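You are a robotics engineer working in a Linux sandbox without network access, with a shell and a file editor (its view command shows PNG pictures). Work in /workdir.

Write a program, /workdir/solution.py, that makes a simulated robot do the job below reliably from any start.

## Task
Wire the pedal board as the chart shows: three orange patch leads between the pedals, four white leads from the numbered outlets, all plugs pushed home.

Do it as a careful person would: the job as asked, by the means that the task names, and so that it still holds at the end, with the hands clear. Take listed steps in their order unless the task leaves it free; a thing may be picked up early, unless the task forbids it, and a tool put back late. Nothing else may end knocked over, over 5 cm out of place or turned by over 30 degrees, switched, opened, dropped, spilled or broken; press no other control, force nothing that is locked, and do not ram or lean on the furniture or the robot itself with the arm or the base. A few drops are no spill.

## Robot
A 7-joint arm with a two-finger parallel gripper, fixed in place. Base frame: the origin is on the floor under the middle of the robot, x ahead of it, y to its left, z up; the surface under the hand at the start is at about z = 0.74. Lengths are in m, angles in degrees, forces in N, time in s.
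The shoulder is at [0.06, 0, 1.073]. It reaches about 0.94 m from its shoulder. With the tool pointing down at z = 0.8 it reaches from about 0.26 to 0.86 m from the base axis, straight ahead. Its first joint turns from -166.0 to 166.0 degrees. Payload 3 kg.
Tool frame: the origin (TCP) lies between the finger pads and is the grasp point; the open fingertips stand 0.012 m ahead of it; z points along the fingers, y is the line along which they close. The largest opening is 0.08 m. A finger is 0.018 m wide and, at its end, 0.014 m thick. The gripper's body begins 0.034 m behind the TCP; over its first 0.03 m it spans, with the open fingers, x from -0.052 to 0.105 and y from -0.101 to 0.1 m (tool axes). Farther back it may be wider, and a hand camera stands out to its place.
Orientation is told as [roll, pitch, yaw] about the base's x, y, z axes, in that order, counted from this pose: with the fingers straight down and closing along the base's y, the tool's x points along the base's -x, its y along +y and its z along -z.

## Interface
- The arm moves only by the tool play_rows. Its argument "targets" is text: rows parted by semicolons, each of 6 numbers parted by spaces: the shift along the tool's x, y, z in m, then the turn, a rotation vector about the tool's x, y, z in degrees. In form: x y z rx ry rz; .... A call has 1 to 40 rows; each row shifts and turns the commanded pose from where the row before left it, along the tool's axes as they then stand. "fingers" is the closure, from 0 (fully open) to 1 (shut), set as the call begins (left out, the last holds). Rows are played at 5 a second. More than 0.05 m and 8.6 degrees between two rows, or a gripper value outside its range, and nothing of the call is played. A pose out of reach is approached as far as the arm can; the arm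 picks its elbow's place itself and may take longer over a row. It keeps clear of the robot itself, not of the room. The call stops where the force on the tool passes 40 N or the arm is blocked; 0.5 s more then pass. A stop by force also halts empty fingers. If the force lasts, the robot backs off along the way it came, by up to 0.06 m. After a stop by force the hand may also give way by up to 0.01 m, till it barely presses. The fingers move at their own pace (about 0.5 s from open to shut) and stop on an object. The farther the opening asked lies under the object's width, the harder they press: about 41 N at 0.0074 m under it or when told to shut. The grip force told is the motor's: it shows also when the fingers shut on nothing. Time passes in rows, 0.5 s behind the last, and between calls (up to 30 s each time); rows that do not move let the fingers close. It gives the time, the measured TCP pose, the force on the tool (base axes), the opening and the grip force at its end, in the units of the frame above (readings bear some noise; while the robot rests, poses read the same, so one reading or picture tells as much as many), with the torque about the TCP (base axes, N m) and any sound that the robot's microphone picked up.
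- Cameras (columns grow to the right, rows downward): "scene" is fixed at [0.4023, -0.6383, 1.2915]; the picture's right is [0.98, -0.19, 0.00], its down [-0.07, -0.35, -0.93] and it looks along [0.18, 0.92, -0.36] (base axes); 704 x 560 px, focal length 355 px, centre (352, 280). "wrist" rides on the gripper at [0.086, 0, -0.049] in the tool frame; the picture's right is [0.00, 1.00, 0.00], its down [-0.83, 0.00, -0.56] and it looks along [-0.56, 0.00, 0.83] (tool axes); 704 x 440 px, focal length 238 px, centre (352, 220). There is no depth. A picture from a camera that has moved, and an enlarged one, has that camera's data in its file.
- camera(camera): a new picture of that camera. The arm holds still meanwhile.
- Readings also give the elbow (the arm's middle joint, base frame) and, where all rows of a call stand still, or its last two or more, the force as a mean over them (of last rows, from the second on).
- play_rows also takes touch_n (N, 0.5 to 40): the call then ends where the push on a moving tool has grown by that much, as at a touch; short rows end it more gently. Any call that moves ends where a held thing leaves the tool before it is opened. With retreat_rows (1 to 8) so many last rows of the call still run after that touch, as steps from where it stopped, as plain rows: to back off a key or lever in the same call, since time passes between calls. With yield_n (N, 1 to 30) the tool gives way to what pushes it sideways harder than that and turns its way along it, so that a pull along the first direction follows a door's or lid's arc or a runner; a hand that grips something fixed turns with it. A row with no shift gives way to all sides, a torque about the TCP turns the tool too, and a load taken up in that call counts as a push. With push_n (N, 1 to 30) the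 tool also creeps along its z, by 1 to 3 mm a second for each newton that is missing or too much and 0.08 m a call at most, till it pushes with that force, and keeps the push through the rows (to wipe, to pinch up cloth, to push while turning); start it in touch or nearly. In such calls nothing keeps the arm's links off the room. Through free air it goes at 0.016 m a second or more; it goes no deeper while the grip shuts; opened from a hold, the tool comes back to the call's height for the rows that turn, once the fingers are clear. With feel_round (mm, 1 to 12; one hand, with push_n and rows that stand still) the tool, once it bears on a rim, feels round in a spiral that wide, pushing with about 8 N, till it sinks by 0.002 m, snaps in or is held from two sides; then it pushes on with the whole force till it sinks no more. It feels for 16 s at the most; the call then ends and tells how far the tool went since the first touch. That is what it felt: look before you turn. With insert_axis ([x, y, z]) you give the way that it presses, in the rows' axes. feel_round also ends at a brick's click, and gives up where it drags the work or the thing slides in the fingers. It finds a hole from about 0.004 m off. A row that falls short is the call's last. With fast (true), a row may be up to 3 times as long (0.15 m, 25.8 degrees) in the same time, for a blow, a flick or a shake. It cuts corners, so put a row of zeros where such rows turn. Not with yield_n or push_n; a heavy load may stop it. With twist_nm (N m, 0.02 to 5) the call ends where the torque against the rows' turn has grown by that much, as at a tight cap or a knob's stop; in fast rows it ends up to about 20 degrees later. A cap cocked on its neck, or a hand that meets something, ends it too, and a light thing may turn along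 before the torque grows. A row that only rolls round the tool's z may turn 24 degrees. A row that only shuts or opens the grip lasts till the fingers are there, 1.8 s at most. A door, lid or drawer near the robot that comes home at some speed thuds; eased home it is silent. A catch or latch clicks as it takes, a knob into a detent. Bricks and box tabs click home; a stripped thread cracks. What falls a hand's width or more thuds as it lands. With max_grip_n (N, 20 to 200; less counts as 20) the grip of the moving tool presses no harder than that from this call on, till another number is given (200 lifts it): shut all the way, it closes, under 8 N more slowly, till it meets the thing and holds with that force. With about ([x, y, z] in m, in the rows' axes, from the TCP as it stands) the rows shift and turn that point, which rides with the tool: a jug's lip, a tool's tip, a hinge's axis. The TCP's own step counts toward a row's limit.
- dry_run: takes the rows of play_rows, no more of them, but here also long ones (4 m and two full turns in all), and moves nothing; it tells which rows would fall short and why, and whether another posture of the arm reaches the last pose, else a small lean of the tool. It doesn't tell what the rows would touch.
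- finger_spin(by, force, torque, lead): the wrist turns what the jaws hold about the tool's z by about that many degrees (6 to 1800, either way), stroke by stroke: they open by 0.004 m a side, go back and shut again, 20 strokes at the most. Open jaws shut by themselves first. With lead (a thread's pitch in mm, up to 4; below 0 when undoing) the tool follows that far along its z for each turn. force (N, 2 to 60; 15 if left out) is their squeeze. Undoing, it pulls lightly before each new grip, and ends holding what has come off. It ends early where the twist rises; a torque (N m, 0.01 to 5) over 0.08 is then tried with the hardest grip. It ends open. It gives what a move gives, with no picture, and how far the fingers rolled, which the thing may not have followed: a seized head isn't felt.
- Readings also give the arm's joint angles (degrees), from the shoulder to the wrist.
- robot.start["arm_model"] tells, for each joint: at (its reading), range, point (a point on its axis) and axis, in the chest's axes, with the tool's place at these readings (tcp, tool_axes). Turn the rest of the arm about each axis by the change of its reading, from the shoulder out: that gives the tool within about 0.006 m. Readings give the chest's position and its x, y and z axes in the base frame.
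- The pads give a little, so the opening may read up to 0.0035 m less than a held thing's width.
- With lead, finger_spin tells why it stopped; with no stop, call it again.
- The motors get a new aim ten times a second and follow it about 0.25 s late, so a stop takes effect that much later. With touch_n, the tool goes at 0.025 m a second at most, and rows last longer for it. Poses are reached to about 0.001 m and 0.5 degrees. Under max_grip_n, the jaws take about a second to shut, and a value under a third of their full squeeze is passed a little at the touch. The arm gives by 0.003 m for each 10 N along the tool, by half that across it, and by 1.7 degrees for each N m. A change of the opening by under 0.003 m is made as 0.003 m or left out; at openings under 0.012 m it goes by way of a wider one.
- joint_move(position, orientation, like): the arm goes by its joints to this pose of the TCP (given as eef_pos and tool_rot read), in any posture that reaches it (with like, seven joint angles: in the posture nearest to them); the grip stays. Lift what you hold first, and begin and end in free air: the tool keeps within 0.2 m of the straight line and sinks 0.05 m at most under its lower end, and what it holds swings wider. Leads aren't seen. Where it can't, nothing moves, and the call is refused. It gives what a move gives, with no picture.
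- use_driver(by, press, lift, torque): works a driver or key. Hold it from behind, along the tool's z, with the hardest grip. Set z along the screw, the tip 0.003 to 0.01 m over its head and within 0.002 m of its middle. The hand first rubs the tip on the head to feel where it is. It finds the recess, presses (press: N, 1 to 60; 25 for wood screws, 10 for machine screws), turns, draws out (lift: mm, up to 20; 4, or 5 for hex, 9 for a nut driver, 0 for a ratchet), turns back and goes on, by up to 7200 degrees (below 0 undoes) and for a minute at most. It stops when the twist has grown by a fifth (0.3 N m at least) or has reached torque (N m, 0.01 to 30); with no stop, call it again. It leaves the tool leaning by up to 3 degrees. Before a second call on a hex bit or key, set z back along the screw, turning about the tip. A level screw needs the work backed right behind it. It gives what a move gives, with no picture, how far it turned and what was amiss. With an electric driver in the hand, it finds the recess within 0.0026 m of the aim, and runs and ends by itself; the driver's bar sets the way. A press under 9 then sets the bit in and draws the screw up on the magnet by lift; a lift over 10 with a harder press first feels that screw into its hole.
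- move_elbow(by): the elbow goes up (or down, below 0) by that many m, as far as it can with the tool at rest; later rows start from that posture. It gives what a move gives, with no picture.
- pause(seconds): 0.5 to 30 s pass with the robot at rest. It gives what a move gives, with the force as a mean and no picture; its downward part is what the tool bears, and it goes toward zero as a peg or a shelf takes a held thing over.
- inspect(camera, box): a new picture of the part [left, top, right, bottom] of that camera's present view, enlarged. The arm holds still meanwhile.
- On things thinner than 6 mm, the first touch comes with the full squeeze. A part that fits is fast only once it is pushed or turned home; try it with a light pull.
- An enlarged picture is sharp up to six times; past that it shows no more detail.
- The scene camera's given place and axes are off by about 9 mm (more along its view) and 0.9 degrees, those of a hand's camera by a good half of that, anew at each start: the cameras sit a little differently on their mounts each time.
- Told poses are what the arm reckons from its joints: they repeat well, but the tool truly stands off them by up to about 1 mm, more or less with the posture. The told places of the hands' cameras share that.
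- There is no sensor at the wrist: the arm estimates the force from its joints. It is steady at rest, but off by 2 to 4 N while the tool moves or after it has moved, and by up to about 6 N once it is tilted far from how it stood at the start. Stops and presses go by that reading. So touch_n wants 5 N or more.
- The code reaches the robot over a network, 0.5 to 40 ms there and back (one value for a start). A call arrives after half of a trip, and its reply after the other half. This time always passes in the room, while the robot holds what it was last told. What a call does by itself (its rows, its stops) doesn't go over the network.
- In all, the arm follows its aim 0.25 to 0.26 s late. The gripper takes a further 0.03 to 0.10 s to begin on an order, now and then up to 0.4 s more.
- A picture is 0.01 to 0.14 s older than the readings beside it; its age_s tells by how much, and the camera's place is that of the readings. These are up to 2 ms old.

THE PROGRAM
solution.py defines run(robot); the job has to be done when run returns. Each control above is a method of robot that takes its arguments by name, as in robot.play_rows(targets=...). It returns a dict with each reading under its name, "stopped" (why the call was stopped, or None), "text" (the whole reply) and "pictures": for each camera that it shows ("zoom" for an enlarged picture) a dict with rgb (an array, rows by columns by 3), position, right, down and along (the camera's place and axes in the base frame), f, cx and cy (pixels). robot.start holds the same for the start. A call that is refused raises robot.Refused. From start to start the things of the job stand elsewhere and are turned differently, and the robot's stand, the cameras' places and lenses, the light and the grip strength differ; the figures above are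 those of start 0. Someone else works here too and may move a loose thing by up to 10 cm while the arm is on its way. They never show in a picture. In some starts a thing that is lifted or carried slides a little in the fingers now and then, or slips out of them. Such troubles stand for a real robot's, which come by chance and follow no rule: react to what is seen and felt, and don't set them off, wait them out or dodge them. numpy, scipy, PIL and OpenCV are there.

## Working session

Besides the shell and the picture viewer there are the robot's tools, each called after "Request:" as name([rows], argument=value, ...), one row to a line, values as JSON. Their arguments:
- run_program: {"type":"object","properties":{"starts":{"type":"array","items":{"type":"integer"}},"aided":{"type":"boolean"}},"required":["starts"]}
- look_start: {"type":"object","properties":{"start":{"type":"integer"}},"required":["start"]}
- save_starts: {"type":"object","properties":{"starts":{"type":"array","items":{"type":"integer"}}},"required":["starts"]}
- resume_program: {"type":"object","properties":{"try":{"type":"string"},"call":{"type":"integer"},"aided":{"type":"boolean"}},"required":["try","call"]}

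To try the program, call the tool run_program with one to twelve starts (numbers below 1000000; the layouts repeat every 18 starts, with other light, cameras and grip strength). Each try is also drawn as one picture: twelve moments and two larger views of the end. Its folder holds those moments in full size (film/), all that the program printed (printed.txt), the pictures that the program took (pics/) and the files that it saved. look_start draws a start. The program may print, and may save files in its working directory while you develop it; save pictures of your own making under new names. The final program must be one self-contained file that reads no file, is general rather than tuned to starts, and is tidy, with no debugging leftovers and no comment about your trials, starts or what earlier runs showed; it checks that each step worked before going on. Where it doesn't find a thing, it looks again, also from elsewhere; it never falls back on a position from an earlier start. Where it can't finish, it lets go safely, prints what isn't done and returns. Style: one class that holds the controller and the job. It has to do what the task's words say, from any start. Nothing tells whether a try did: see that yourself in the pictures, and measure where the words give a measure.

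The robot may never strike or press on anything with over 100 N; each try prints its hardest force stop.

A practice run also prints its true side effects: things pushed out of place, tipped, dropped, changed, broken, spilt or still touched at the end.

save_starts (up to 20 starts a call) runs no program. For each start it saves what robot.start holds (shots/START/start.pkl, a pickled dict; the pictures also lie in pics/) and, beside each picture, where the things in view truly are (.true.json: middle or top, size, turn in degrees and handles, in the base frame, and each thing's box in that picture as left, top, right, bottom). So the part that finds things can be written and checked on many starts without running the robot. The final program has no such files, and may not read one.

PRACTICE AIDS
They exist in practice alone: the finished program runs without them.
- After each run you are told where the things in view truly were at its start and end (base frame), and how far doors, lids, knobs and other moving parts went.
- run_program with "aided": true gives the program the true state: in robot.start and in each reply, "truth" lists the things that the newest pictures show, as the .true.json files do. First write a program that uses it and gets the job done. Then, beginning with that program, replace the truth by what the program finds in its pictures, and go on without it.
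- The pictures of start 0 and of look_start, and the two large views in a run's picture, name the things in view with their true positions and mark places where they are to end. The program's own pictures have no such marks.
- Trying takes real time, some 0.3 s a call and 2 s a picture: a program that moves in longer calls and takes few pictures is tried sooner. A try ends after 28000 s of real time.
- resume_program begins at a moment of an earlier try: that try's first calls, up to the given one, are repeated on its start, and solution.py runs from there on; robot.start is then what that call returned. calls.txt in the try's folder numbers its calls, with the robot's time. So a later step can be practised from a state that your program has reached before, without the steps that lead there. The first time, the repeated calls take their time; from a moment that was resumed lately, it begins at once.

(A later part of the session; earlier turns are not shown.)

Request:
run_program(starts=[77,79,80,81,82,83])

```text
start 77: the program crashed; ended at 631 s after 362 calls; force stops 0; side effects: none; picture: runs/017_start77/film.png
truly, at the start (base frame, m): power lead middle [0.106, 0.61, 0.742]; power plug middle [0.192, 0.685, 0.745], turned 120.0 degrees; power plug middle [0.214, 0.649, 0.745], turned 120.0 degrees; patch lead middle [0.201, 0.569, 0.743]; patch plug middle [0.28, 0.664, 0.746], turned 130.0 degrees; patch plug middle [0.307, 0.632, 0.746], turned 130.0 degrees; power lead middle [0.298, 0.534, 0.742]; power plug middle [0.36, 0.63, 0.745], turned 136.0 degrees; power plug middle [0.39, 0.601, 0.745], turned 136.0 degrees; patch lead middle [0.313, 0.447, 0.743]; patch plug middle [0.386, 0.547, 0.746], turned 134.0 degrees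; patch plug middle [0.415, 0.517, 0.746], turned 134.0 degrees; power lead middle [0.538, 0.33, 0.744]; power plug middle [0.545, 0.441, 0.745], turned 161.0 degrees; power plug middle [0.589, 0.435, 0.745], turned 164.0 degrees; patch lead middle [0.345, 0.328, 0.743]
truly, at the end (base frame, m): power lead middle [0.106, 0.61, 0.742]; power plug middle [0.192, 0.685, 0.745], turned 120.0 degrees; power plug middle [0.214, 0.649, 0.745], turned 120.0 degrees; patch lead middle [0.258, 0.632, 0.764]; patch plug middle [0.339, 0.719, 0.784], turned 125.0 degrees; patch plug middle [0.368, 0.689, 0.784], turned 124.0 degrees; power lead middle [0.314, 0.562, 0.763]; power plug middle [0.381, 0.658, 0.784], turned 124.0 degrees; power plug middle [0.426, 0.591, 0.784], turned 124.0 degrees; patch lead middle [0.466, 0.331, 0.765]; patch plug middle [0.553, 0.416, 0.784], turned 124.0 degrees; patch plug middle [0.576, 0.381, 0.784], turned 124.0 degrees; power lead middle [0.42, 0.407, 0.762]; power plug middle [0.481, 0.504, 0.783], turned 125.0 degrees; patch lead middle [0.333, 0.296, 0.741]; power lead middle [0.443, 0.395, 0.765]
Traceback (most recent call last):
  File "solution.py", line 5, in run
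    Dev(robot).run()
    ~~~~~~~~~~~~~~^^
  File "/workdir/devjob.py", line 85, in run
    with contextlib.redirect_stdout(o): super().run()
                                        ~~~~~~~~~~~^^
  File "/workdir/core.py", line 1571, in run
    trouble = self.wire_board()
  File "/workdir/core.py", line 1553, in wire_board
    if latest in self.home or self.check_seats({latest}):
                              ~~~~~~~~~~~~~~~~^^^^^^^^^^
  File "/workdir/devjob.py", line 81, in check_seats
    s.say('SEATS s%d'%s.nshot,sorted(idx)); r=super().check_seats(idx); s.say('CHECKED',r); return r
                                              ~~~~~~~~~~~~~~~~~~~^^^^^
  File "/workdir/core.py", line 1368, in check_seats
    held = self.pull_out(index, max(out, 0))
TypeError: Dev.pull_out() takes 2 positional arguments but 3 were given

start 79: the program ran to its end; ended at 836 s after 515 calls; force stops 2, the hardest at 40 N; side effects: none; picture: runs/017_start79/film.png
truly, at the start (base frame, m): power lead middle [0.602, 0.278, 0.742]; power plug middle [0.712, 0.307, 0.745], turned 94.0 degrees; power plug middle [0.715, 0.266, 0.745], turned 94.0 degrees; patch lead middle [0.511, 0.258, 0.744]; patch plug middle [0.633, 0.273, 0.746], turned 87.0 degrees; patch plug middle [0.632, 0.231, 0.746], turned 87.0 degrees; power lead middle [0.627, 0.194, 0.742]; power plug middle [0.741, 0.203, 0.745], turned 84.0 degrees; power plug middle [0.737, 0.161, 0.745], turned 84.0 degrees; patch lead middle [0.542, 0.077, 0.744]; patch plug middle [0.663, 0.101, 0.746], turned 92.0 degrees; patch plug middle [0.664, 0.059, 0.746], turned 91.0 degrees; power lead middle [0.605, 0.038, 0.742]; power plug middle [0.716, 0.013, 0.745], turned 66.0 degrees; power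 plug middle [0.699, -0.026, 0.745], turned 66.0 degrees; patch lead middle [0.599, -0.11, 0.743]
truly, at the end (base frame, m): power lead middle [0.683, 0.172, 0.77]; power plug middle [0.773, 0.058, 0.784], turned 89.0 degrees; power plug middle [0.768, 0.28, 0.784], turned 93.0 degrees; patch lead middle [0.537, 0.165, 0.743]; patch plug middle [0.665, 0.177, 0.746], turned 85.0 degrees; patch plug middle [0.641, 0.085, 0.747], turned 63.0 degrees; power lead middle [0.665, 0.126, 0.752]; power plug middle [0.74, 0.189, 0.745], turned 114.0 degrees; power plug middle [0.771, 0.172, 0.784], turned 92.0 degrees; patch lead middle [0.675, 0.038, 0.765]; patch plug middle [0.78, 0.139, 0.784], turned 92.0 degrees; patch plug middle [0.785, -0.058, 0.784], turned 91.0 degrees; power lead middle [0.669, -0.057, 0.76]; power plug middle [0.776, -0.011, 0.784], turned 92.0 degrees; power plug middle [0.779, -0.091, 0.784], turned 91.0 degrees; patch lead middle [0.679, -0.11, 0.767]
Not done: too many attempts failed. home 11 traced 5 setbacks 14

start 80: the program ran to its end; ended at 956 s after 612 calls; force stops 2, the hardest at 43 N; side effects: none; picture: runs/017_start80/film.png
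truly, at the start (base frame, m): power lead middle [0.035, 0.504, 0.742]; patch lead middle [0.059, 0.462, 0.745]; patch plug middle [0.155, 0.538, 0.746], turned 121.0 degrees; patch plug middle [0.174, 0.505, 0.746], turned 119.0 degrees; power lead middle [0.237, 0.415, 0.742]; patch lead middle [0.203, 0.333, 0.744]; patch plug middle [0.288, 0.423, 0.746], turned 130.0 degrees; patch plug middle [0.312, 0.391, 0.746], turned 127.0 degrees; power lead middle [0.3, 0.345, 0.742]; power plug middle [0.385, 0.425, 0.745], turned 115.0 degrees; power plug middle [0.403, 0.387, 0.745], turned 115.0 degrees; patch lead middle [0.382, 0.228, 0.743]; patch plug middle [0.444, 0.335, 0.746], turned 140.0 degrees; patch plug middle [0.477, 0.308, 0.746], turned 140.0 degrees; power lead middle [0.421, 0.177, 0.742]; power plug middle [0.489, 0.269, 0.745], turned 133.0 degrees
truly, at the end (base frame, m): power lead middle [0.19, 0.523, 0.763]; power plug middle [0.212, 0.574, 0.756], turned 90.0 degrees; power plug middle [0.333, 0.547, 0.784], turned 131.0 degrees; patch lead middle [0.166, 0.568, 0.763]; patch plug middle [0.236, 0.669, 0.784], turned 132.0 degrees; patch plug middle [0.262, 0.637, 0.784], turned 132.0 degrees; power lead middle [0.212, 0.542, 0.765]; power plug middle [0.208, 0.688, 0.784], turned 133.0 degrees; power plug middle [0.356, 0.522, 0.784], turned 131.0 degrees; patch lead middle [0.292, 0.441, 0.764]; patch plug middle [0.307, 0.588, 0.784], turned 132.0 degrees; patch plug middle [0.437, 0.439, 0.784], turned 131.0 degrees; power lead middle [0.352, 0.362, 0.763]; power plug middle [0.4, 0.47, 0.784], turned 131.0 degrees; power plug middle [0.455, 0.41, 0.784], turned 131.0 degrees; patch lead middle [0.397, 0.308, 0.765]
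Not done: too many attempts failed. home 13 traced 6 setbacks 14

start 81: the program ran to its end; ended at 550 s after 402 calls; force stops 0; side effects: none; picture: runs/017_start81/film.png
truly, at the start (base frame, m): power lead middle [0.217, 0.674, 0.742]; power plug middle [0.303, 0.749, 0.745], turned 120.0 degrees; power plug middle [0.324, 0.713, 0.745], turned 120.0 degrees; patch lead middle [0.165, 0.572, 0.743]; patch plug middle [0.261, 0.65, 0.746], turned 119.0 degrees; patch plug middle [0.281, 0.613, 0.746], turned 119.0 degrees; power lead middle [0.342, 0.518, 0.742]; power plug middle [0.366, 0.63, 0.745], turned 158.0 degrees; power plug middle [0.402, 0.615, 0.745], turned 155.0 degrees; patch lead middle [0.362, 0.505, 0.746]; patch plug middle [0.448, 0.594, 0.747], turned 127.0 degrees; patch plug middle [0.474, 0.559, 0.746], turned 125.0 degrees; power lead middle [0.429, 0.369, 0.743]; power plug middle [0.458, 0.482, 0.745], turned 156.0 degrees; power plug middle [0.478, 0.467, 0.746], turned 165.0 degrees; patch lead middle [0.478, 0.389, 0.745]
truly, at the end (base frame, m): power lead middle [0.344, 0.623, 0.766]; power plug middle [0.332, 0.77, 0.783], turned 136.0 degrees; power plug middle [0.49, 0.613, 0.784], turned 135.0 degrees; patch lead middle [0.291, 0.653, 0.764]; patch plug middle [0.36, 0.752, 0.784], turned 135.0 degrees; patch plug middle [0.39, 0.723, 0.784], turned 135.0 degrees; power lead middle [0.356, 0.593, 0.759]; power plug middle [0.408, 0.694, 0.784], turned 135.0 degrees; power plug middle [0.465, 0.636, 0.784], turned 135.0 degrees; patch lead middle [0.43, 0.53, 0.764]; patch plug middle [0.437, 0.676, 0.784], turned 136.0 degrees; patch plug middle [0.577, 0.536, 0.784], turned 135.0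 degrees; power lead middle [0.508, 0.446, 0.763]; power plug middle [0.538, 0.565, 0.784], turned 135.0 degrees; power plug middle [0.595, 0.507, 0.784], turned 135.0 degrees; patch lead middle [0.55, 0.393, 0.766]
All plugs are home. home 14 traced 7 setbacks 0

start 82: the program ran to its end; ended at 582 s after 390 calls; force stops 0; side effects: none; picture: runs/017_start82/film.png
truly, at the start (base frame, m): power lead middle [0.26, 0.603, 0.742]; power plug middle [0.333, 0.691, 0.745], turned 129.0 degrees; power plug middle [0.36, 0.659, 0.745], turned 129.0 degrees; patch lead middle [0.271, 0.48, 0.743]; patch plug middle [0.338, 0.584, 0.746], turned 138.0 degrees; patch plug middle [0.369, 0.556, 0.746], turned 138.0 degrees; power lead middle [0.39, 0.425, 0.742]; power plug middle [0.434, 0.53, 0.745], turned 146.0 degrees; power plug middle [0.469, 0.507, 0.745], turned 146.0 degrees; patch lead middle [0.404, 0.342, 0.744]; patch plug middle [0.464, 0.449, 0.746], turned 141.0 degrees; patch plug middle [0.497, 0.424, 0.746], turned 139.0 degrees; power lead middle [0.469, 0.397, 0.742]; power plug middle [0.517, 0.501, 0.745], turned 144.0 degrees; power plug middle [0.551, 0.476, 0.745], turned 144.0 degrees; patch lead middle [0.553, 0.278, 0.743]
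truly, at the end (base frame, m): power lead middle [0.398, 0.547, 0.769]; power plug middle [0.544, 0.531, 0.784], turned 136.0 degrees; power plug middle [0.383, 0.685, 0.784], turned 137.0 degrees; patch lead middle [0.377, 0.549, 0.765]; patch plug middle [0.411, 0.666, 0.784], turned 137.0 degrees; patch plug middle [0.442, 0.638, 0.784], turned 137.0 degrees; power lead middle [0.417, 0.502, 0.76]; power plug middle [0.46, 0.61, 0.784], turned 135.0 degrees; power plug middle [0.519, 0.555, 0.784], turned 136.0 degrees; patch lead middle [0.488, 0.444, 0.765]; patch plug middle [0.49, 0.593, 0.784], turned 136.0 degrees; patch plug middle [0.632, 0.455, 0.784], turned 136.0 degrees; power lead middle [0.542, 0.397, 0.765]; power plug middle [0.651, 0.428, 0.784], turned 135.0 degrees; power plug middle [0.593, 0.484, 0.784], turned 137.0 degrees; patch lead middle [0.614, 0.309, 0.764]
All plugs are home. home 14 traced 7 setbacks 1

start 83: the program ran to its end; ended at 614 s after 465 calls; force stops 4, the hardest at 40 N; side effects: none; picture: runs/017_start83/film.png
truly, at the start (base frame, m): power lead middle [0.204, 0.504, 0.742]; power plug middle [0.266, 0.6, 0.745], turned 136.0 degrees; power plug middle [0.296, 0.571, 0.745], turned 136.0 degrees; patch lead middle [0.221, 0.409, 0.743]; patch plug middle [0.285, 0.515, 0.746], turned 139.0 degrees; patch plug middle [0.317, 0.488, 0.746], turned 139.0 degrees; power lead middle [0.314, 0.458, 0.743]; power plug middle [0.373, 0.554, 0.745], turned 137.0 degrees; power plug middle [0.404, 0.526, 0.745], turned 137.0 degrees; patch lead middle [0.338, 0.361, 0.743]; patch plug middle [0.432, 0.442, 0.746], turned 121.0 degrees; patch plug middle [0.453, 0.406, 0.746], turned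 121.0 degrees; power lead middle [0.427, 0.306, 0.742]; power plug middle [0.515, 0.379, 0.745], turned 119.0 degrees; power plug middle [0.535, 0.342, 0.745], turned 119.0 degrees; patch lead middle [0.518, 0.213, 0.744]
truly, at the end (base frame, m): power lead middle [0.368, 0.487, 0.773]; power plug middle [0.511, 0.467, 0.784], turned 133.0 degrees; power plug middle [0.354, 0.625, 0.784], turned 136.0 degrees; patch lead middle [0.327, 0.497, 0.765]; patch plug middle [0.382, 0.607, 0.784], turned 135.0 degrees; patch plug middle [0.412, 0.577, 0.784], turned 135.0 degrees; power lead middle [0.387, 0.45, 0.765]; power plug middle [0.487, 0.492, 0.784], turned 134.0 degrees; power plug middle [0.429, 0.548, 0.784], turned 136.0 degrees; patch lead middle [0.452, 0.386, 0.764]; patch plug middle [0.459, 0.53, 0.784], turned 136.0 degrees; patch plug middle [0.599, 0.391, 0.784], turned 135.0 degrees; power lead middle [0.541, 0.321, 0.767]; power plug middle [0.536, 0.443, 0.784], turned 135.0 degrees; power plug middle [0.693, 0.286, 0.784], turned 134.0 degrees; patch lead middle [0.56, 0.305, 0.765]
All plugs are home. home 14 traced 7 setbacks 2
```

```bash
cd /workdir && ls && wc -l src/*.py && cat devjob.py && python3 tmp/brief.py '017_*'
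```

```text
__pycache__
build.sh
core.py
dev.py
devjob.py
ed.py
geo.py
mont.py
off.py
overs.py
pics
runs
shots
solution.py
src
start0
tmp
  135 src/00_head.py
  105 src/10_arm.py
  225 src/20_board.py
   57 src/25_chart.py
  102 src/30_fit.py
  246 src/40_leads.py
  316 src/50_grasp.py
  185 src/60_plug.py
  212 src/70_job.py
 1583 total
import sys,time,pickle,json,os,inspect; sys.path.insert(0,'/workdir')
from core import *
import core
np.set_printoptions(precision=2,suppress=True,linewidth=200)
SKIP=('time','eef_pos','tool_rot','contact_force','moment','finger_gap','grip_force','joint angles','elbow','chest position','chest axes','mean force',"joints allow a turn about the tool's z of",'stops so far')
def fp(p): return '%s(%.0f,%.0f,%.1f|%.0f%s m%.2f)'%(p.kind[:2],*(p.at*1e3),p.heading,',%.0f'%p.pitch if p.pitch else '',p.match) if getattr(p,'socket',None) is None else 'S%d'%p.socket
def fh(h): return 'held(%.1f,%.1f,%.1f lean %.1f m%.2f)'%(*(h.at*1e3),h.lean,getattr(h,'match',0))
def caller(skip):
    f=sys._getframe(2)
    while f.f_code.co_name in skip: f=f.f_back
    return f.f_code.co_name
class Spy:
    def __init__(s,robot): s.r=robot; s.start=robot.start; s.truth=None; s.Refused=robot.Refused
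    def __getattr__(s,n):
        def call(**k):
            r=getattr(s.r,n)(**k)
            if n in('camera','inspect'): s.truth=r.get('truth')
            return r
        return call
class Dev(PedalBoardJob):
    KEEP=('home','traced','arches','filled','names','leads','wires','dheld','dplug','dindex','attempts','setbacks')
    def __init__(s,robot):
        super().__init__(Spy(robot)); s.t0=time.time(); s.f=open('log.txt','w'); s.nshot=0
    def say(s,*a):
        print(*a,file=s.f,flush=True)
    def play(s,rows,goal,opening=None,**o):
        t=time.time(); ok=super().play(rows,goal,opening=opening,**o); r=s.reading
        p,R=s.pose()
        extra=[l[:60] for l in r['text'].split('\n') if l.split(':')[0] not in SKIP]
        s.say('    [%s] t%.0f n%d'%(caller(('move','ease','<genexpr>','travel','set_opening','play','carry','look_down')),r['time'],len(rows)),'at',(p*1e3).round(1),'err',((p-goal[0])*1e3).round(1),'%.1f'%np.degrees(Rotation.from_matrix(R@goal[1].T).magnitude()),'F',s.force().round(0),'gap %.1f'%(r['finger_gap']*1e3),'q4 %.0f'%r['joint angles'][3],*([o] if o else []),*extra,'r%.0f'%(time.time()-t))
        return ok
    def shoot(s,box=None):
        v=super().shoot(box); who=caller(('shoot_at','<listcomp>'))
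        rec=dict(picture=v.picture,who=who,board=s.board.copy(),mount=s.mount.copy(),truth=s.robot.truth or [],reading={k:x for k,x in s.reading.items() if k not in('pictures','truth')},
                 state=pickle.dumps({k:x for k,x in s.__dict__.items() if k in s.KEEP}))
        pickle.dump(rec,open('s%03d.pkl'%s.nshot,'wb')); s.say('    shot',s.nshot,who); s.nshot+=1
        return v
    def survey_board(s):
        r=super().survey_board(); s.say('SURVEY',r,s.board*[1e3,1e3,1e3,1],s.mount[:3]*1e3,np.degrees(s.mount[3:])); return r
    def look_over(s,*a):
        r=super().look_over(*a); s.say('OVER s%d'%(s.nshot-3),' '.join('%s-%s:%.0f'%(fp(l.ends[0]),fp(l.ends[1]),l.trace) for l in s.leads),'' if r else 'FAILED'); return r
    def follow_board(s,picture):
        sh=s.name_shifts(s.view_of(picture)); b=s.board.copy(); r=super().follow_board(picture)
        if not r: s.say('BOARD moved',None if sh is None else (sh*1e3).round(1).tolist(),(s.board-b)*[1e3,1e3,1e3,1])
        return r
    def next_step(s):
        t=time.time(); r=super().next_step()
        if r is None: s.say('STEP none'); return r
        s.dindex=r.index
        s.say('STEP',r.what,fp(r.plug),'->',r.index,'cost %.1f'%r.cost,'s%d'%s.nshot,'cpu %.1f'%(time.time()-t)); return r
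    def plug_in(s,plug,index):
        r=super().plug_in(plug,index); s.say('RESULT',index,r,'t %.0f real %.0f'%(s.reading['time'],time.time()-s.t0)); return r
    def look_close(s,plug,*a):
        r=super().look_close(plug,*a); s.say('  close',r and fp(r[0])); return r
    def fit_lying(s,*a,**k):
        r=super().fit_lying(*a,**k); s.say('  lying',fp(r)); return r
    def plan_grasp(s,p,*a):
        r=super().plan_grasp(p,*a)
        if caller(())=='take': s.say('  plan',r.grasp and 'cost %.1f lean %d skew %.0f slide %.0f open %.0f back %.0f'%(r.cost,r.lean,wrap(heading_of(-r.grasp[1][:,0])-p.heading),(r.grasp[0]-r.landing[0])@direction(p.heading)*1e3,r.opening*1e3,r.back*1e3)+('' if r.entry is None else ' ENTRY %s'%((r.entry-r.landing[0])[:2]*1e3).round()))
        return r
    def plan_tug(s,*a):
        r=super().plan_tug(*a); s.say('  tug',r and 'cost %.1f from %s %.0f to %s %.0f'%(r.cost,(r.pinch[0]*1e3).round(),heading_of(-r.pinch[1][:,0]),(r.release[0]*1e3).round(),heading_of(-r.release[1][:,0]))); return r
    def take(s,*a):
        r=super().take(*a); s.dheld=r; s.say('  take',r and fh(r),'gap %.1f'%(s.reading['finger_gap']*1e3)); return r
    def line_up(s,held,index):
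        r=super().line_up(held,index)
        s.say('  lined',r and (fh(r[0]),((r[1]-SOCKETS[index])*1e3).round(1).tolist()))
        if r: s.dheld=r[0]
        return r
    def sight(s,held,index):
        r=super().sight(held,index); s.say('  sight',fh(r[0]),None if r[1] is None else ((r[1]-SOCKETS[index])*1e3).round(1).tolist()); return r
    def push_in(s,held,index,socket):
        r=super().push_in(held,index,socket); s.say('  push',r,'home' if index in s.home else 'NOT HOME','filled' if index in s.filled else 'EMPTY'); return r
    def fit_seated(s,view,index):
        r=super().fit_seated(view,index); s.say('  seated',index,r if r is None else '%.1f'%(r*1e3)); return r
    def pull_out(s,index):
        r=super().pull_out(index); s.say('  pull',index,r is not None); return r
    def chart_wires(s,view):
        r=super().chart_wires(view); s.say('CHART s%d'%(s.nshot-1),r); return r
    def check_seats(s,idx):
        s.say('SEATS s%d'%s.nshot,sorted(idx)); r=super().check_seats(idx); s.say('CHECKED',r); return r
    def run(s):
        import io,contextlib
        o=io.StringIO()
        with contextlib.redirect_stdout(o): super().run()
        s.say('DONE',len(s.home),s.setbacks,dict(+s.attempts)); print(o.getvalue().split('\n')[0],'home',len(s.home),'traced',len(s.traced),'setbacks',s.setbacks)
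    def restore(s,run,n):
        rec=pickle.load(open('/workdir/runs/%s/s%03d.pkl'%(run,n),'rb')); s.board=rec['board']; s.mount=rec['mount']; s.__dict__.update(pickle.loads(rec['state']))
        s.survey_board=lambda: True; s.read_chart=lambda: True
77 #0:9 #1:11 #2:8(5) #3:14 #4:13 #5:12 #6:4 #7:6 #8:10(6)etXHHHHHH BOARD #9:5(9)tX BOARD #10:3h BOARD #11:2hhS SEATS
79 #0:14 #1:13h #2:12 #3:11 #4:9 #5:4 #6:5h #7:10 #8:1 #9:7 #10:2(8)tX #11:8(5)e #13tug2(17) #14:6(6)ctX #15:2(12)dX #16:3(6)d!X #17:2(9)tX #18:2(14)tX #19:3(8)tX #20tug6(13)HHH BOARD #21tug3(17) #22:6(9)etX #23:6(15)etX #24:2(19)tX DONE11
80 #0:2h #1:3h BOARD #2:12h #3:13(5) #4:7 #5:1 #6:11 #7:9 #8:10h #9:5h #10:14 #11:8 #14:6(8)e #15tug4(13) #16:4(10)ctX #17:4(15)ctX #18tug4(18) #19:4(15)ctX #20lay4(19) pull6 #21:6 #22:4(6)hSX #23:4(14)edX #24:4(21)etX #25tug4(23) #26:4(9)ctX #27:4(15)etX DONE13
81 #0:6 #1:4 #2:13 #3:12h #4:5eh #5:11 #6:9 #7:10 #8:14 #9:8 #10:1 #11:7 #12:3 #13:2 SEATST DONE14
82 #0:13 #1:12 #2:14 #3:1 #4:9 #5:11 #6:6 #7:4 #8:2e #9:3(4)e #10:10 #11:5 #12:8 #13:7 SEATST DONE14
83 #0:8 #1:14 #2:13h #3:12 #4:4 #5:5h #6:10 #7:6 #8:3 #9:2(4)tX #10:2(8)hh BOARD #11:1(4) #12:7 #13:11(8)dX #14:9(4) #15:11(8) SEATST DONE14
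```

```bash
cd /workdir && cat src/00_head.py src/10_arm.py src/20_board.py
```

```text
"""Wire the pedal board as its chart shows.

The sockets serve as a target to place the board and to calibrate the wrist camera.  All later work is
done in the board's frame: its origin is on the bench under the middle of the row of sockets, x runs to
the right along that row, y into the board and z up.  A heading of 0 points at the board.
"""
import collections
import functools
import itertools
from types import SimpleNamespace as Record

import cv2
import numpy as np
from scipy.optimize import least_squares
from scipy.spatial.transform import Rotation

UP = np.array([0.0, 0.0, 1.0])
INTO = np.array([0.0, 1.0, 0.0])
ALONG = np.array([1.0, 0.0, 0.0])

# The board (m).
BENCH_Z = 0.74
SOCKET_Z = 0.0432
PEDAL_TOP = 0.0665
BOARD_HALF = 0.31
PEDAL_X = (-0.240, -0.132, 0.132, 0.240)
SOCKET_X = np.array([-273, -240, -207, -165, -132, -99, -51, -17, 17, 51, 99, 132, 165, 207, 240, 273]) / 1000
SOCKET_NAMES = ("FUZZ IN", "FUZZ 9V", "FUZZ OUT", "DRIVE IN", "DRIVE 9V", "DRIVE OUT", "outlet 1", "outlet 2",
                "outlet 3", "outlet 4", "CHORUS IN", "CHORUS 9V", "CHORUS OUT", "ECHO IN", "ECHO 9V", "ECHO OUT")
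SOCKET_KINDS = tuple("patch" if name.endswith(("IN", "OUT")) else "power" for name in SOCKET_NAMES)
SOCKETS = np.column_stack([SOCKET_X, np.zeros(16), np.full(16, SOCKET_Z)])
CHART_AT = np.array([0.0, 0.17, 0.1])
CHART_TILT = 25

# The plugs (m): half, tip and boot are lengths from the middle of the body; the others are radii.
PLUGS = {"patch": Record(half=0.016, tip=0.046, boot=0.025, radius=0.0065, collar=0.0055, pin=0.0031, cord=0.0025),
         "power": Record(half=0.01325, tip=0.02275, boot=0.0225, radius=0.0055, collar=0.004, pin=0.0027, cord=0.0018)}
CORD_LENGTH = 0.36
SEATED_WITHIN = 0.0025
MAP_Z = 0.005

# The arm (m).
CAMERA_AT = np.array([0.086, 0.0, -0.049])
FINGER_AHEAD = 0.012
FINGER_HALF_WIDTH = 0.009
FINGER_THICK = 0.014
FULL_OPENING = 0.08
MAX_STRETCH = 0.695
HEADINGS = (-75, 150)
CARRY_Z = 0.075
SKIM = 0.014
OVERVIEW = np.array([0.0, -0.17, 0.4])
TOOL_DOWN = np.diag([-1.0, 1.0, -1.0])

MAX_SETBACKS = 30


def turn(axes, angles):
    return Rotation.from_euler(axes, angles, degrees=True).as_matrix()


def attitude(heading=0.0, lean=0.0, roll=0.0):
    """Tool axes in the board's frame: the camera trails the heading; lean points the fingers ahead."""
    return turn("ZYX", [heading, roll, lean]) @ turn("z", 90) @ TOOL_DOWN


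def direction(heading):
    angle = np.radians(heading)
    return np.stack([-np.sin(angle), np.cos(angle), np.zeros_like(angle)], -1)


def heading_of(vector):
    return np.degrees(np.arctan2(-vector[..., 0], vector[..., 1]))


def unit(vector):
    return vector / np.linalg.norm(vector, axis=-1, keepdims=True)


def grid(*ranges):
    return np.stack(np.meshgrid(*ranges, indexing="ij"), -1).reshape(-1, len(ranges))


def wrap(angle):
    return (angle + 180) % 360 - 180


def ramp(value, low, high):
    return np.clip((value - low) / (high - low), 0, 1)


def project(view, points):
    """Pixels of points in a view; what lies behind the camera lands far outside the picture."""
    local = (np.asarray(points) - view.at) @ view.axes
    depth = local[..., 2:]
    return np.where(depth > 0.01, local[..., :2] / np.maximum(depth, 0.01) * view.f + view.centre, -1e4)


def cast(view, pixels, point, normal):
    """Where the rays of pixels meet a plane."""
    pixels = np.asarray(pixels, float)
    rays = np.concatenate([(pixels - view.centre) / view.f, np.ones(pixels.shape[:-1] + (1,))], -1) @ view.axes.T
    return view.at + rays * (((point - view.at) @ normal) / (rays @ normal))[..., None]


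def sample(image, pixels, outside=0):
    """Values of an image at fractional pixels of any shape."""
    flat = np.asarray(pixels, np.float32).reshape(-1, 2)
    count = len(flat)
    flat = np.pad(flat, ((0, -count % 1024), (0, 0))).reshape(-1, 1024, 2)
    values = cv2.remap(image, flat, None, cv2.INTER_LINEAR, borderValue=(outside,) * 4)
    return values.reshape((-1,) + image.shape[2:])[:count].reshape(np.shape(pixels)[:-1] + image.shape[2:])


def rectify(view, image, corner, across, down, size, outside=0):
    """A view's image laid on a plane: pixel (column, row) is at corner + column * across + row * down."""
    lens = np.array([[view.f, 0, view.centre[0]], [0, view.f, view.centre[1]], [0, 0, 1]])
    plane = lens @ view.axes.T @ np.column_stack([across, down, corner - view.at])
    flat = cv2.warpPerspective(image, plane, size, flags=cv2.INTER_LINEAR | cv2.WARP_INVERSE_MAP,
                               borderValue=(outside,) * 4)
    depth = plane[2, 0] * np.arange(size[0]) + plane[2, 1] * np.arange(size[1])[:, None] + plane[2, 2]
    flat[depth < 0.01] = outside
    return flat


def peak(scores):
    """Fractional (column, row) and height of the maximum of a map; None if it lies on the rim."""
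    row, column = np.unravel_index(scores.argmax(), scores.shape)
    if not (0 < row < scores.shape[0] - 1 and 0 < column < scores.shape[1] - 1):
        return None
    offsets = [0.5 * (a - c) / min(a - 2 * b + c, -1e-9)
               for a, b, c in (scores[row, column - 1:column + 2], scores[row - 1:row + 2, column])]
    return np.array([column, row]) + offsets, scores[row, column]


class PedalBoardJob:
    """Holds the controller, the perception and the job."""

    def __init__(self, robot):
        self.robot = robot
        self.reading = robot.start
        self.board = np.array([0.0, 0.0, BENCH_Z, 0.0])
        self.mount = np.zeros(6)
        self.aim = self.measured_in_base()
        self.wires, self.leads, self.bench, self.names = [], [], None, None
        self.filled, self.home, self.traced, self.source = set(), set(), set(), None
        self.arches, self.wary, self.snapped = {}, False, False
        self.attempts, self.setbacks = collections.Counter(), 0
        self.shoulder = np.array(robot.start["chest position"]) + robot.start["arm_model"]["point"][0]

    # ------------------------------------------------------------------ moving

    def to_board(self, position, axes, board=None):
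        board = self.board if board is None else board
        spin = turn("z", board[3])
        return (position - board[:3]) @ spin, spin.T @ axes

    def measured_in_base(self):
        return np.array(self.reading["eef_pos"]), turn("xyz", self.reading["tool_rot"]) @ TOOL_DOWN

    def pose(self):
        return self.to_board(*self.measured_in_base())

    def aimed(self):
        return self.to_board(*self.aim)

    def force(self):
        return np.array(self.reading["contact_force"]) @ turn("z", self.board[3])

    def rows_through(self, poses, step):
        position, axes = self.aimed()
        rows = []
        for goal, goal_axes in poses:
            spin = Rotation.from_matrix(axes.T @ goal_axes).as_rotvec()
            count = int(max(np.linalg.norm(goal - position) / step, np.degrees(np.linalg.norm(spin)) / 8.4)) + 1
            for _ in range(count):
                rows.append(np.r_[(goal - position) @ axes / count, np.degrees(spin) / count])
                axes = axes @ Rotation.from_rotvec(spin / count).as_matrix()
            position = goal
        return rows

    def play(self, rows, goal, opening=None, **options):
        """Plays rows that end at the goal pose and tells whether they ran through."""
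        if opening is not None:
            options["fingers"] = float(np.clip(1 - opening / FULL_OPENING, 0, 1))
        for first in range(0, len(rows), 40):
            text = "; ".join(" ".join(f"{value:.6f}" for value in row) for row in rows[first:first + 40])
            self.reading = self.robot.play_rows(targets=text, **options)
            reply = self.reading["text"]
            self.snapped |= "snap" in reply
            cut_short = bool(self.reading["stopped"]) or "out of reach" in reply
            if cut_short:
                break
        spin = turn("z", self.board[3])
        begin, self.aim = self.aim[0], (spin @ goal[0] + self.board[:3], spin @ goal[1])
        if "on the row's line" in reply:
            line = self.aim[0] - begin
            share = (self.measured_in_base()[0] - begin) @ line / max(line @ line, 1e-12)
            self.aim = begin + share * line, self.aim[1]
        elif cut_short or "commanded pose is now" in reply:
            self.aim = self.measured_in_base()
        return not cut_short

    def move(self, *poses, step=0.048, **options):
        return self.play(self.rows_through(poses, step), poses[-1], **options)

    def travel(self, *poses, step=0.048, **options):
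        """Moves through free air and comes to rest; an offset that is left then is taken into the aim."""
        arrived = self.play(self.rows_through(poses, step) + [np.zeros(6)], poses[-1], **options)
        position, axes = self.measured_in_base()
        if np.linalg.norm(self.force()) < 9 and (np.linalg.norm(position - self.aim[0]) > 0.0012
                                                 or np.linalg.norm(axes - self.aim[1]) > 0.02):
            self.aim = position, axes
        return arrived

    def ease(self, *poses):
        """Moves through free air, but by touch while a seated lead may have caught on the hand; tells whether none pulls."""
        if not self.wary:
            return self.travel(*poses, step=0.04)
        return all(any(self.move(pose, touch_n=6) for _ in range(3)) for pose in poses) and self.travel(poses[-1])

    def set_opening(self, opening):
        return self.play([np.zeros(6)], self.aimed(), opening=opening)

    # ------------------------------------------------------------------ pictures

    def view_of(self, picture, board=None, mount=None):
        """A picture with its camera's place in the board's frame, set right by the mount's calibration."""
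        mount = self.mount if mount is None else mount
        told = Rotation.from_matrix(np.column_stack([picture["right"], picture["down"], picture["along"]]))
        at, axes = self.to_board(picture["position"] + told.apply(mount[:3]),
                                 (told * Rotation.from_rotvec(mount[3:])).as_matrix(), board)
        return Record(rgb=np.ascontiguousarray(picture["rgb"]), at=at, axes=axes, f=picture["f"],
                      centre=np.array([picture["cx"], picture["cy"]]) - 0.5, picture=picture)

    def shoot(self, box=None):
        if box is None:
            return self.view_of(self.robot.camera(camera="wrist")["pictures"]["wrist"])
        return self.view_of(self.robot.inspect(camera="wrist", box=[int(v) for v in box])["pictures"]["zoom"])

    # ------------------------------------------------------------------ finding the board

    @staticmethod
    def pedal_colours(rgb):
        """How red, yellow, blue and green each pixel is, with the picture's colour cast taken out."""
        image = cv2.GaussianBlur(rgb, (0, 0), 0.8).astype(np.float32)
        pixels = image[::4, ::4].reshape(-1, 3)
        light, top = pixels.mean(1), pixels.max(1)
        pale = (light > np.percentile(light, 60)) & (top < 250) & (pixels.min(1) > 0.55 * top)
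        if pale.sum() > 50:
            image /= np.median(pixels[pale] / light[pale, None], 0)
        r, g, b = cv2.split(image + 6)
        return cv2.merge([ramp(r / np.maximum(g, b), 1.6, 2.2) * ramp(b / g, 0.6, 0.8),
                          ramp(np.minimum(r, 1.25 * g) / b, 1.7, 2.3) * ramp(g / r, 0.62, 0.72),
                          ramp(b / r, 1.9, 2.6) * ramp(b / g, 1.3, 1.5),
                          ramp(g / np.maximum(r, b), 1.2, 1.45)])

    def place_by_colours(self, views):
        """Moves the board's frame to the best row of red, yellow, blue and green; tells whether there is one."""
        reach, cell = 1.1, 0.008
        side = int(2 * reach / cell)
        corner = np.array([-reach, -reach, SOCKET_Z])
        colours = np.max([rectify(view, self.pedal_colours(view.rgb), corner, cell * ALONG, cell * INTO, (side, side))
                          for view in views], 0)
        colours = cv2.split(cv2.GaussianBlur(colours, (0, 0), 0.028 / cell) + np.float32(0.03))
        best = (-1.0,)
        for spin in range(0, 360, 4):
            match = 1.0
            for colour, x in zip(colours, PEDAL_X):
                shift = turn("z", spin) @ [x, 0.042, 0] / cell
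                match = match * cv2.warpAffine(colour, np.array([[1, 0, -shift[0]], [0, 1, -shift[1]]]), (side, side))
            row, column = np.unravel_index(match.argmax(), match.shape)
            best = max(best, (match[row, column] ** 0.25, column * cell - reach, row * cell - reach, spin))
        if best[0] > 0.4:
            self.shift_board(best[1], best[2], 0, best[3])
        return best[0] > 0.4

    def place_by_pedals(self, view):
        """Moves the board's frame to where the pedals' outlines fit their colours in a view; tells whether they do."""
        colours = cv2.split(cv2.morphologyEx(self.pedal_colours(view.rgb), cv2.MORPH_CLOSE, np.ones((9, 9))))
        across, deep = np.linspace(-0.042, 0.042, 4), np.linspace(0.005, 0.106, 4)
        inside = np.vstack([grid(across, deep, [PEDAL_TOP]), grid(across, [0], [0.031])])
        best = np.zeros(3)
        for step, count, blur in ((0.012, 12, 5), (0.003, 5, 2), (0.001, 3, 1.5)):
            offsets = best + grid(*[np.arange(-count, count + 1)] * 3) * [step, step, step / 0.24]
            shift, spin = offsets[:, :1] + 1j * offsets[:, 1:2], np.exp(1j * offsets[:, 2:])
            match = 0
            for colour, x in zip(colours, PEDAL_X):
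                outside = np.vstack([grid(across, [0.118], [PEDAL_TOP]), grid(across, [0], [0.015]),
                                     grid([0.054 * np.sign(x)], deep, [PEDAL_TOP])])
                for points, sign in ((inside, 1), (outside, -1)):
                    flat = shift + spin * (x + points[:, 0] + 1j * points[:, 1])
                    spots = np.stack(np.broadcast_arrays(flat.real, flat.imag, points[:, 2]), -1)
                    match = match + sign * sample(cv2.GaussianBlur(colour, (0, 0), blur), project(view, spots)).mean(1) / 4
            best = offsets[match.argmax()]
        if match.max() > 0.25:
            self.shift_board(best[0], best[1], 0, np.degrees(best[2]))
        return match.max() > 0.25

    def shift_board(self, x, y, z, spin):
        self.board = self.board + np.r_[turn("z", self.board[3]) @ [x, y, z], spin]

    @staticmethod
    def socket_match(face, kind, cell, blur):
        """Correlation of a rectified face with the rings of a socket, for each pixel as the middle."""
        half = int(0.0052 / cell)
        radius = np.hypot(*np.mgrid[-2 * half:2 * half + 1, -2 * half:2 * half + 1]) * cell
        if kind == "patch":
            rings = np.select([radius < 0.0033, radius < 0.0062], [0.1, 1.0], 0.5)
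        else:
            rings = np.select([radius < 0.0029, radius < 0.0042, radius < 0.0056], [0.1, 1.0, 0.1], 0.7)
        rings = cv2.GaussianBlur(rings.astype(np.float32), (0, 0), blur / cell)[half:-half, half:-half]
        disc = (radius[half:-half, half:-half] <= 0.0052).astype(np.float32)
        rings = (rings - np.average(rings, weights=disc)) * disc
        grey = face.min(2).astype(np.float32)
        mean = cv2.filter2D(grey, -1, disc / disc.sum())
        spread = np.maximum(cv2.filter2D(grey * grey, -1, disc / disc.sum()) - mean * mean, 0) + 9
        return cv2.filter2D(grey, -1, rings / np.linalg.norm(rings)) / np.sqrt(spread * disc.sum())

    def place_by_sockets(self, view):
        """Moves the board's frame to where the whole row of sockets fits a view; returns the mean match."""
        cell, corner = 0.0006, np.array([-0.33, 0, SOCKET_Z + 0.05])
        face = rectify(view, view.rgb, corner, cell * ALONG, -cell * UP, (1100, 166))
        maps = {kind: cv2.dilate(self.socket_match(face, kind, cell, 0.0009), np.ones((3, 3)))
                for kind in ("patch", "power")}
        best = (-1.0,)
        y, z, x = np.meshgrid(np.arange(-0.03, 0.031, 0.002), np.arange(-0.008, 0.009, 0.004),
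                              np.arange(-0.016, 0.017, 0.001))
        shifts = np.column_stack([x.ravel(), y.ravel(), z.ravel()])
        for spin in np.arange(-5, 5.1, 0.4):
            match = 0
            for socket, kind in zip(SOCKETS @ turn("z", spin).T, SOCKET_KINDS):
                rays = socket + shifts - view.at
                spots = view.at - corner - rays * (view.at[1] / rays[:, 1:2])
                match = match + sample(maps[kind], spots[:, [0, 2]] * [1 / cell, -1 / cell]) / 16
            best = max(best, (match.max(), *shifts[match.argmax()], spin))
        if best[0] > 0.5:
            self.shift_board(*best[1:])
        return best[0]

    def spot_socket(self, view, index, within):
        """The pixel of an empty socket's middle, if it shows within that distance of where it is expected."""
        pixel = project(view, SOCKETS[index])
        grain = np.linalg.norm(SOCKETS[index] - view.at) / view.f
        if grain > 0.0017 or (pixel < 12).any() or (pixel > np.array(view.rgb.shape[1::-1]) - 12).any():
            return None
        cell = 0.00025
        rim, half = int(0.0055 / cell), int((within + 0.0055) / cell)
        corner = SOCKETS[index] + half * cell * (UP - ALONG)
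        face = rectify(view, view.rgb, corner, cell * ALONG, -cell * UP, (2 * half + 1,) * 2)
        found = peak(self.socket_match(face, SOCKET_KINDS[index], cell, 0.0003 + 0.4 * grain)[rim:-rim, rim:-rim])
        if found is None or found[1] < 0.62:
            return None
        column, row = (found[0] + rim) * cell
        return project(view, corner + column * ALONG - row * UP)

    def adjust(self, pictures, within):
        """Fits the board's place and the camera's mount to the sockets; returns their number and the misfit."""
        sightings = []
        for picture in pictures:
            view = self.view_of(picture)
            spots = {index: self.spot_socket(view, index, within) for index in range(16)}
            spots = {index: pixel for index, pixel in spots.items() if pixel is not None}
            if spots:
                sightings.append((picture, SOCKETS[list(spots)], np.array(list(spots.values()))))
        count = sum(len(points) for _, points, _ in sightings)
        if count < 6:
            return count, np.inf

        def misfit(values):
            parts = [(project(self.view_of(picture, values[:4], values[4:]), points) - pixels).ravel()
                     * 240 / picture["f"] for picture, points, pixels in sightings]
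            priors = np.r_[(values[2] - BENCH_Z) / 0.004, values[4:7] / 0.006, values[7:] / 0.01]
            return np.concatenate(parts + [0.15 * priors])

        fit = least_squares(misfit, np.r_[self.board, self.mount], loss="soft_l1", f_scale=0.3,
                            x_scale=[0.001] * 3 + [0.1] + [0.001] * 6, max_nfev=30)
        self.board, self.mount = fit.x[:4], fit.x[4:]
        return count, np.median(np.abs(fit.fun[:2 * count]))

    def spot_board(self):
        """Places the board roughly by its colours, looking about with the hand until they show."""
        pictures = self.robot.start["pictures"]
        position, axes = self.aimed()
        for swing in (None, 25, -25, 50, -50, -75, -100):
            if swing is not None:
                spin = turn("z", swing)
                self.move((spin @ position * [1, 1, 0] + 0.36 * UP, spin @ axes))
                pictures = {name: self.robot.camera(camera=name)["pictures"][name] for name in ("wrist", "scene")}
            if self.place_by_colours([self.view_of(picture) for picture in pictures.values()]):
                return True
        return False

    def survey_board(self):
        """Places the board exactly and calibrates the camera from views that are turned against each other."""
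        if not self.spot_board():
            return False
        self.look_down(OVERVIEW, -22, opening=0.02)
        above = self.shoot().picture
        self.place_by_pedals(self.view_of(above))
        for back, height in ((0.18, 0.17), (0.16, 0.15), (0.2, 0.2)):
            self.travel((np.array([0, -back, height]), attitude(0, 15)), opening=FULL_OPENING)
            picture = self.shoot().picture
            if self.place_by_sockets(self.view_of(picture)) > 0.5 and self.adjust([picture], 0.003)[1] < 0.4:
                break
        else:
            return False
        pictures = [picture]
        for x, y, z, heading, lean, roll in ((-0.07, -0.11, 0.12, -32, 14, -10), (0, -0.09, 0.17, 0, -18, 0),
                                             (0.07, -0.11, 0.12, 32, 14, 10), (0, -0.12, 0.12, 0, 0, 0)):
            self.travel((np.array([x, y, z]), attitude(heading, lean, roll)))
            self.travel(self.aimed())
            pictures.append(self.shoot_at(SOCKETS[7:9].mean(0), 1.7).picture)
            self.adjust(pictures, 0.007)
        count, misfit = self.adjust(pictures, 0.002)
        self.names = [self.name_patch(self.view_of(above), x, 0) for x in PEDAL_X[::3]]
        return count >= 24 and misfit < 0.3

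    @staticmethod
    def name_patch(view, x, margin):
        """The part of a pedal's top that bears its name, with a margin of some millimetres."""
        corner = np.array([x - 0.042 - margin / 1000, 0.034 + margin / 1000, PEDAL_TOP])
        patch = rectify(view, view.rgb, corner, 0.0005 * ALONG, -0.0005 * INTO, (168 + 4 * margin, 64 + 4 * margin))
        return cv2.GaussianBlur(patch.astype(np.float32), (0, 0), 1.5)

    def name_shifts(self, view):
        """How far the names of the two outer pedals lie from their places; None if they don't show near them."""
        shifts = []
        for x, name in zip(PEDAL_X[::3], self.names):
            found = peak(cv2.matchTemplate(self.name_patch(view, x, 20), name, cv2.TM_CCOEFF_NORMED))
            if found is None or found[1] < 0.6:
                return None
            shifts.append((found[0] - 40) * [0.0005, -0.0005])
        return np.array(shifts)

    def follow_board(self, picture):
        """Moves the board's frame along with the board in a picture from above; tells whether it has stayed."""
        shifts = self.name_shifts(self.view_of(picture))
        if shifts is not None and np.abs(shifts).max() < 0.0028:
            return True
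        if shifts is None:
            self.place_by_pedals(self.view_of(picture))
        for _ in range(2):
            shifts = self.name_shifts(self.view_of(picture))
            if shifts is not None:
                self.shift_board(*shifts.mean(0), 0, np.degrees((shifts[1, 1] - shifts[0, 1]) / (2 * PEDAL_X[3])))
        return False

    def shoot_at(self, point, zoom):
        """An enlarged picture round a point."""
        lens = self.robot.start["pictures"]["wrist"]
        size = np.array(lens["rgb"].shape[1::-1])
        view = self.hand_view(*self.pose())
        half = size / zoom / 2
        middle = np.clip(project(view, point), half, size - half)
        return self.shoot(np.r_[middle - half, middle + half].round())

    def hand_view(self, position, axes):
        """The wrist camera's whole view, without a picture, for a pose of the tool."""
        lens = self.robot.start["pictures"]["wrist"]
        told = turn("y", -34.2) @ turn("z", 90)
        return Record(at=position + axes @ (CAMERA_AT + told @ self.mount[:3]), f=lens["f"],
                      axes=axes @ told @ Rotation.from_rotvec(self.mount[3:]).as_matrix(),
                      centre=np.array([lens["cx"], lens["cy"]]) - 0.5)
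```

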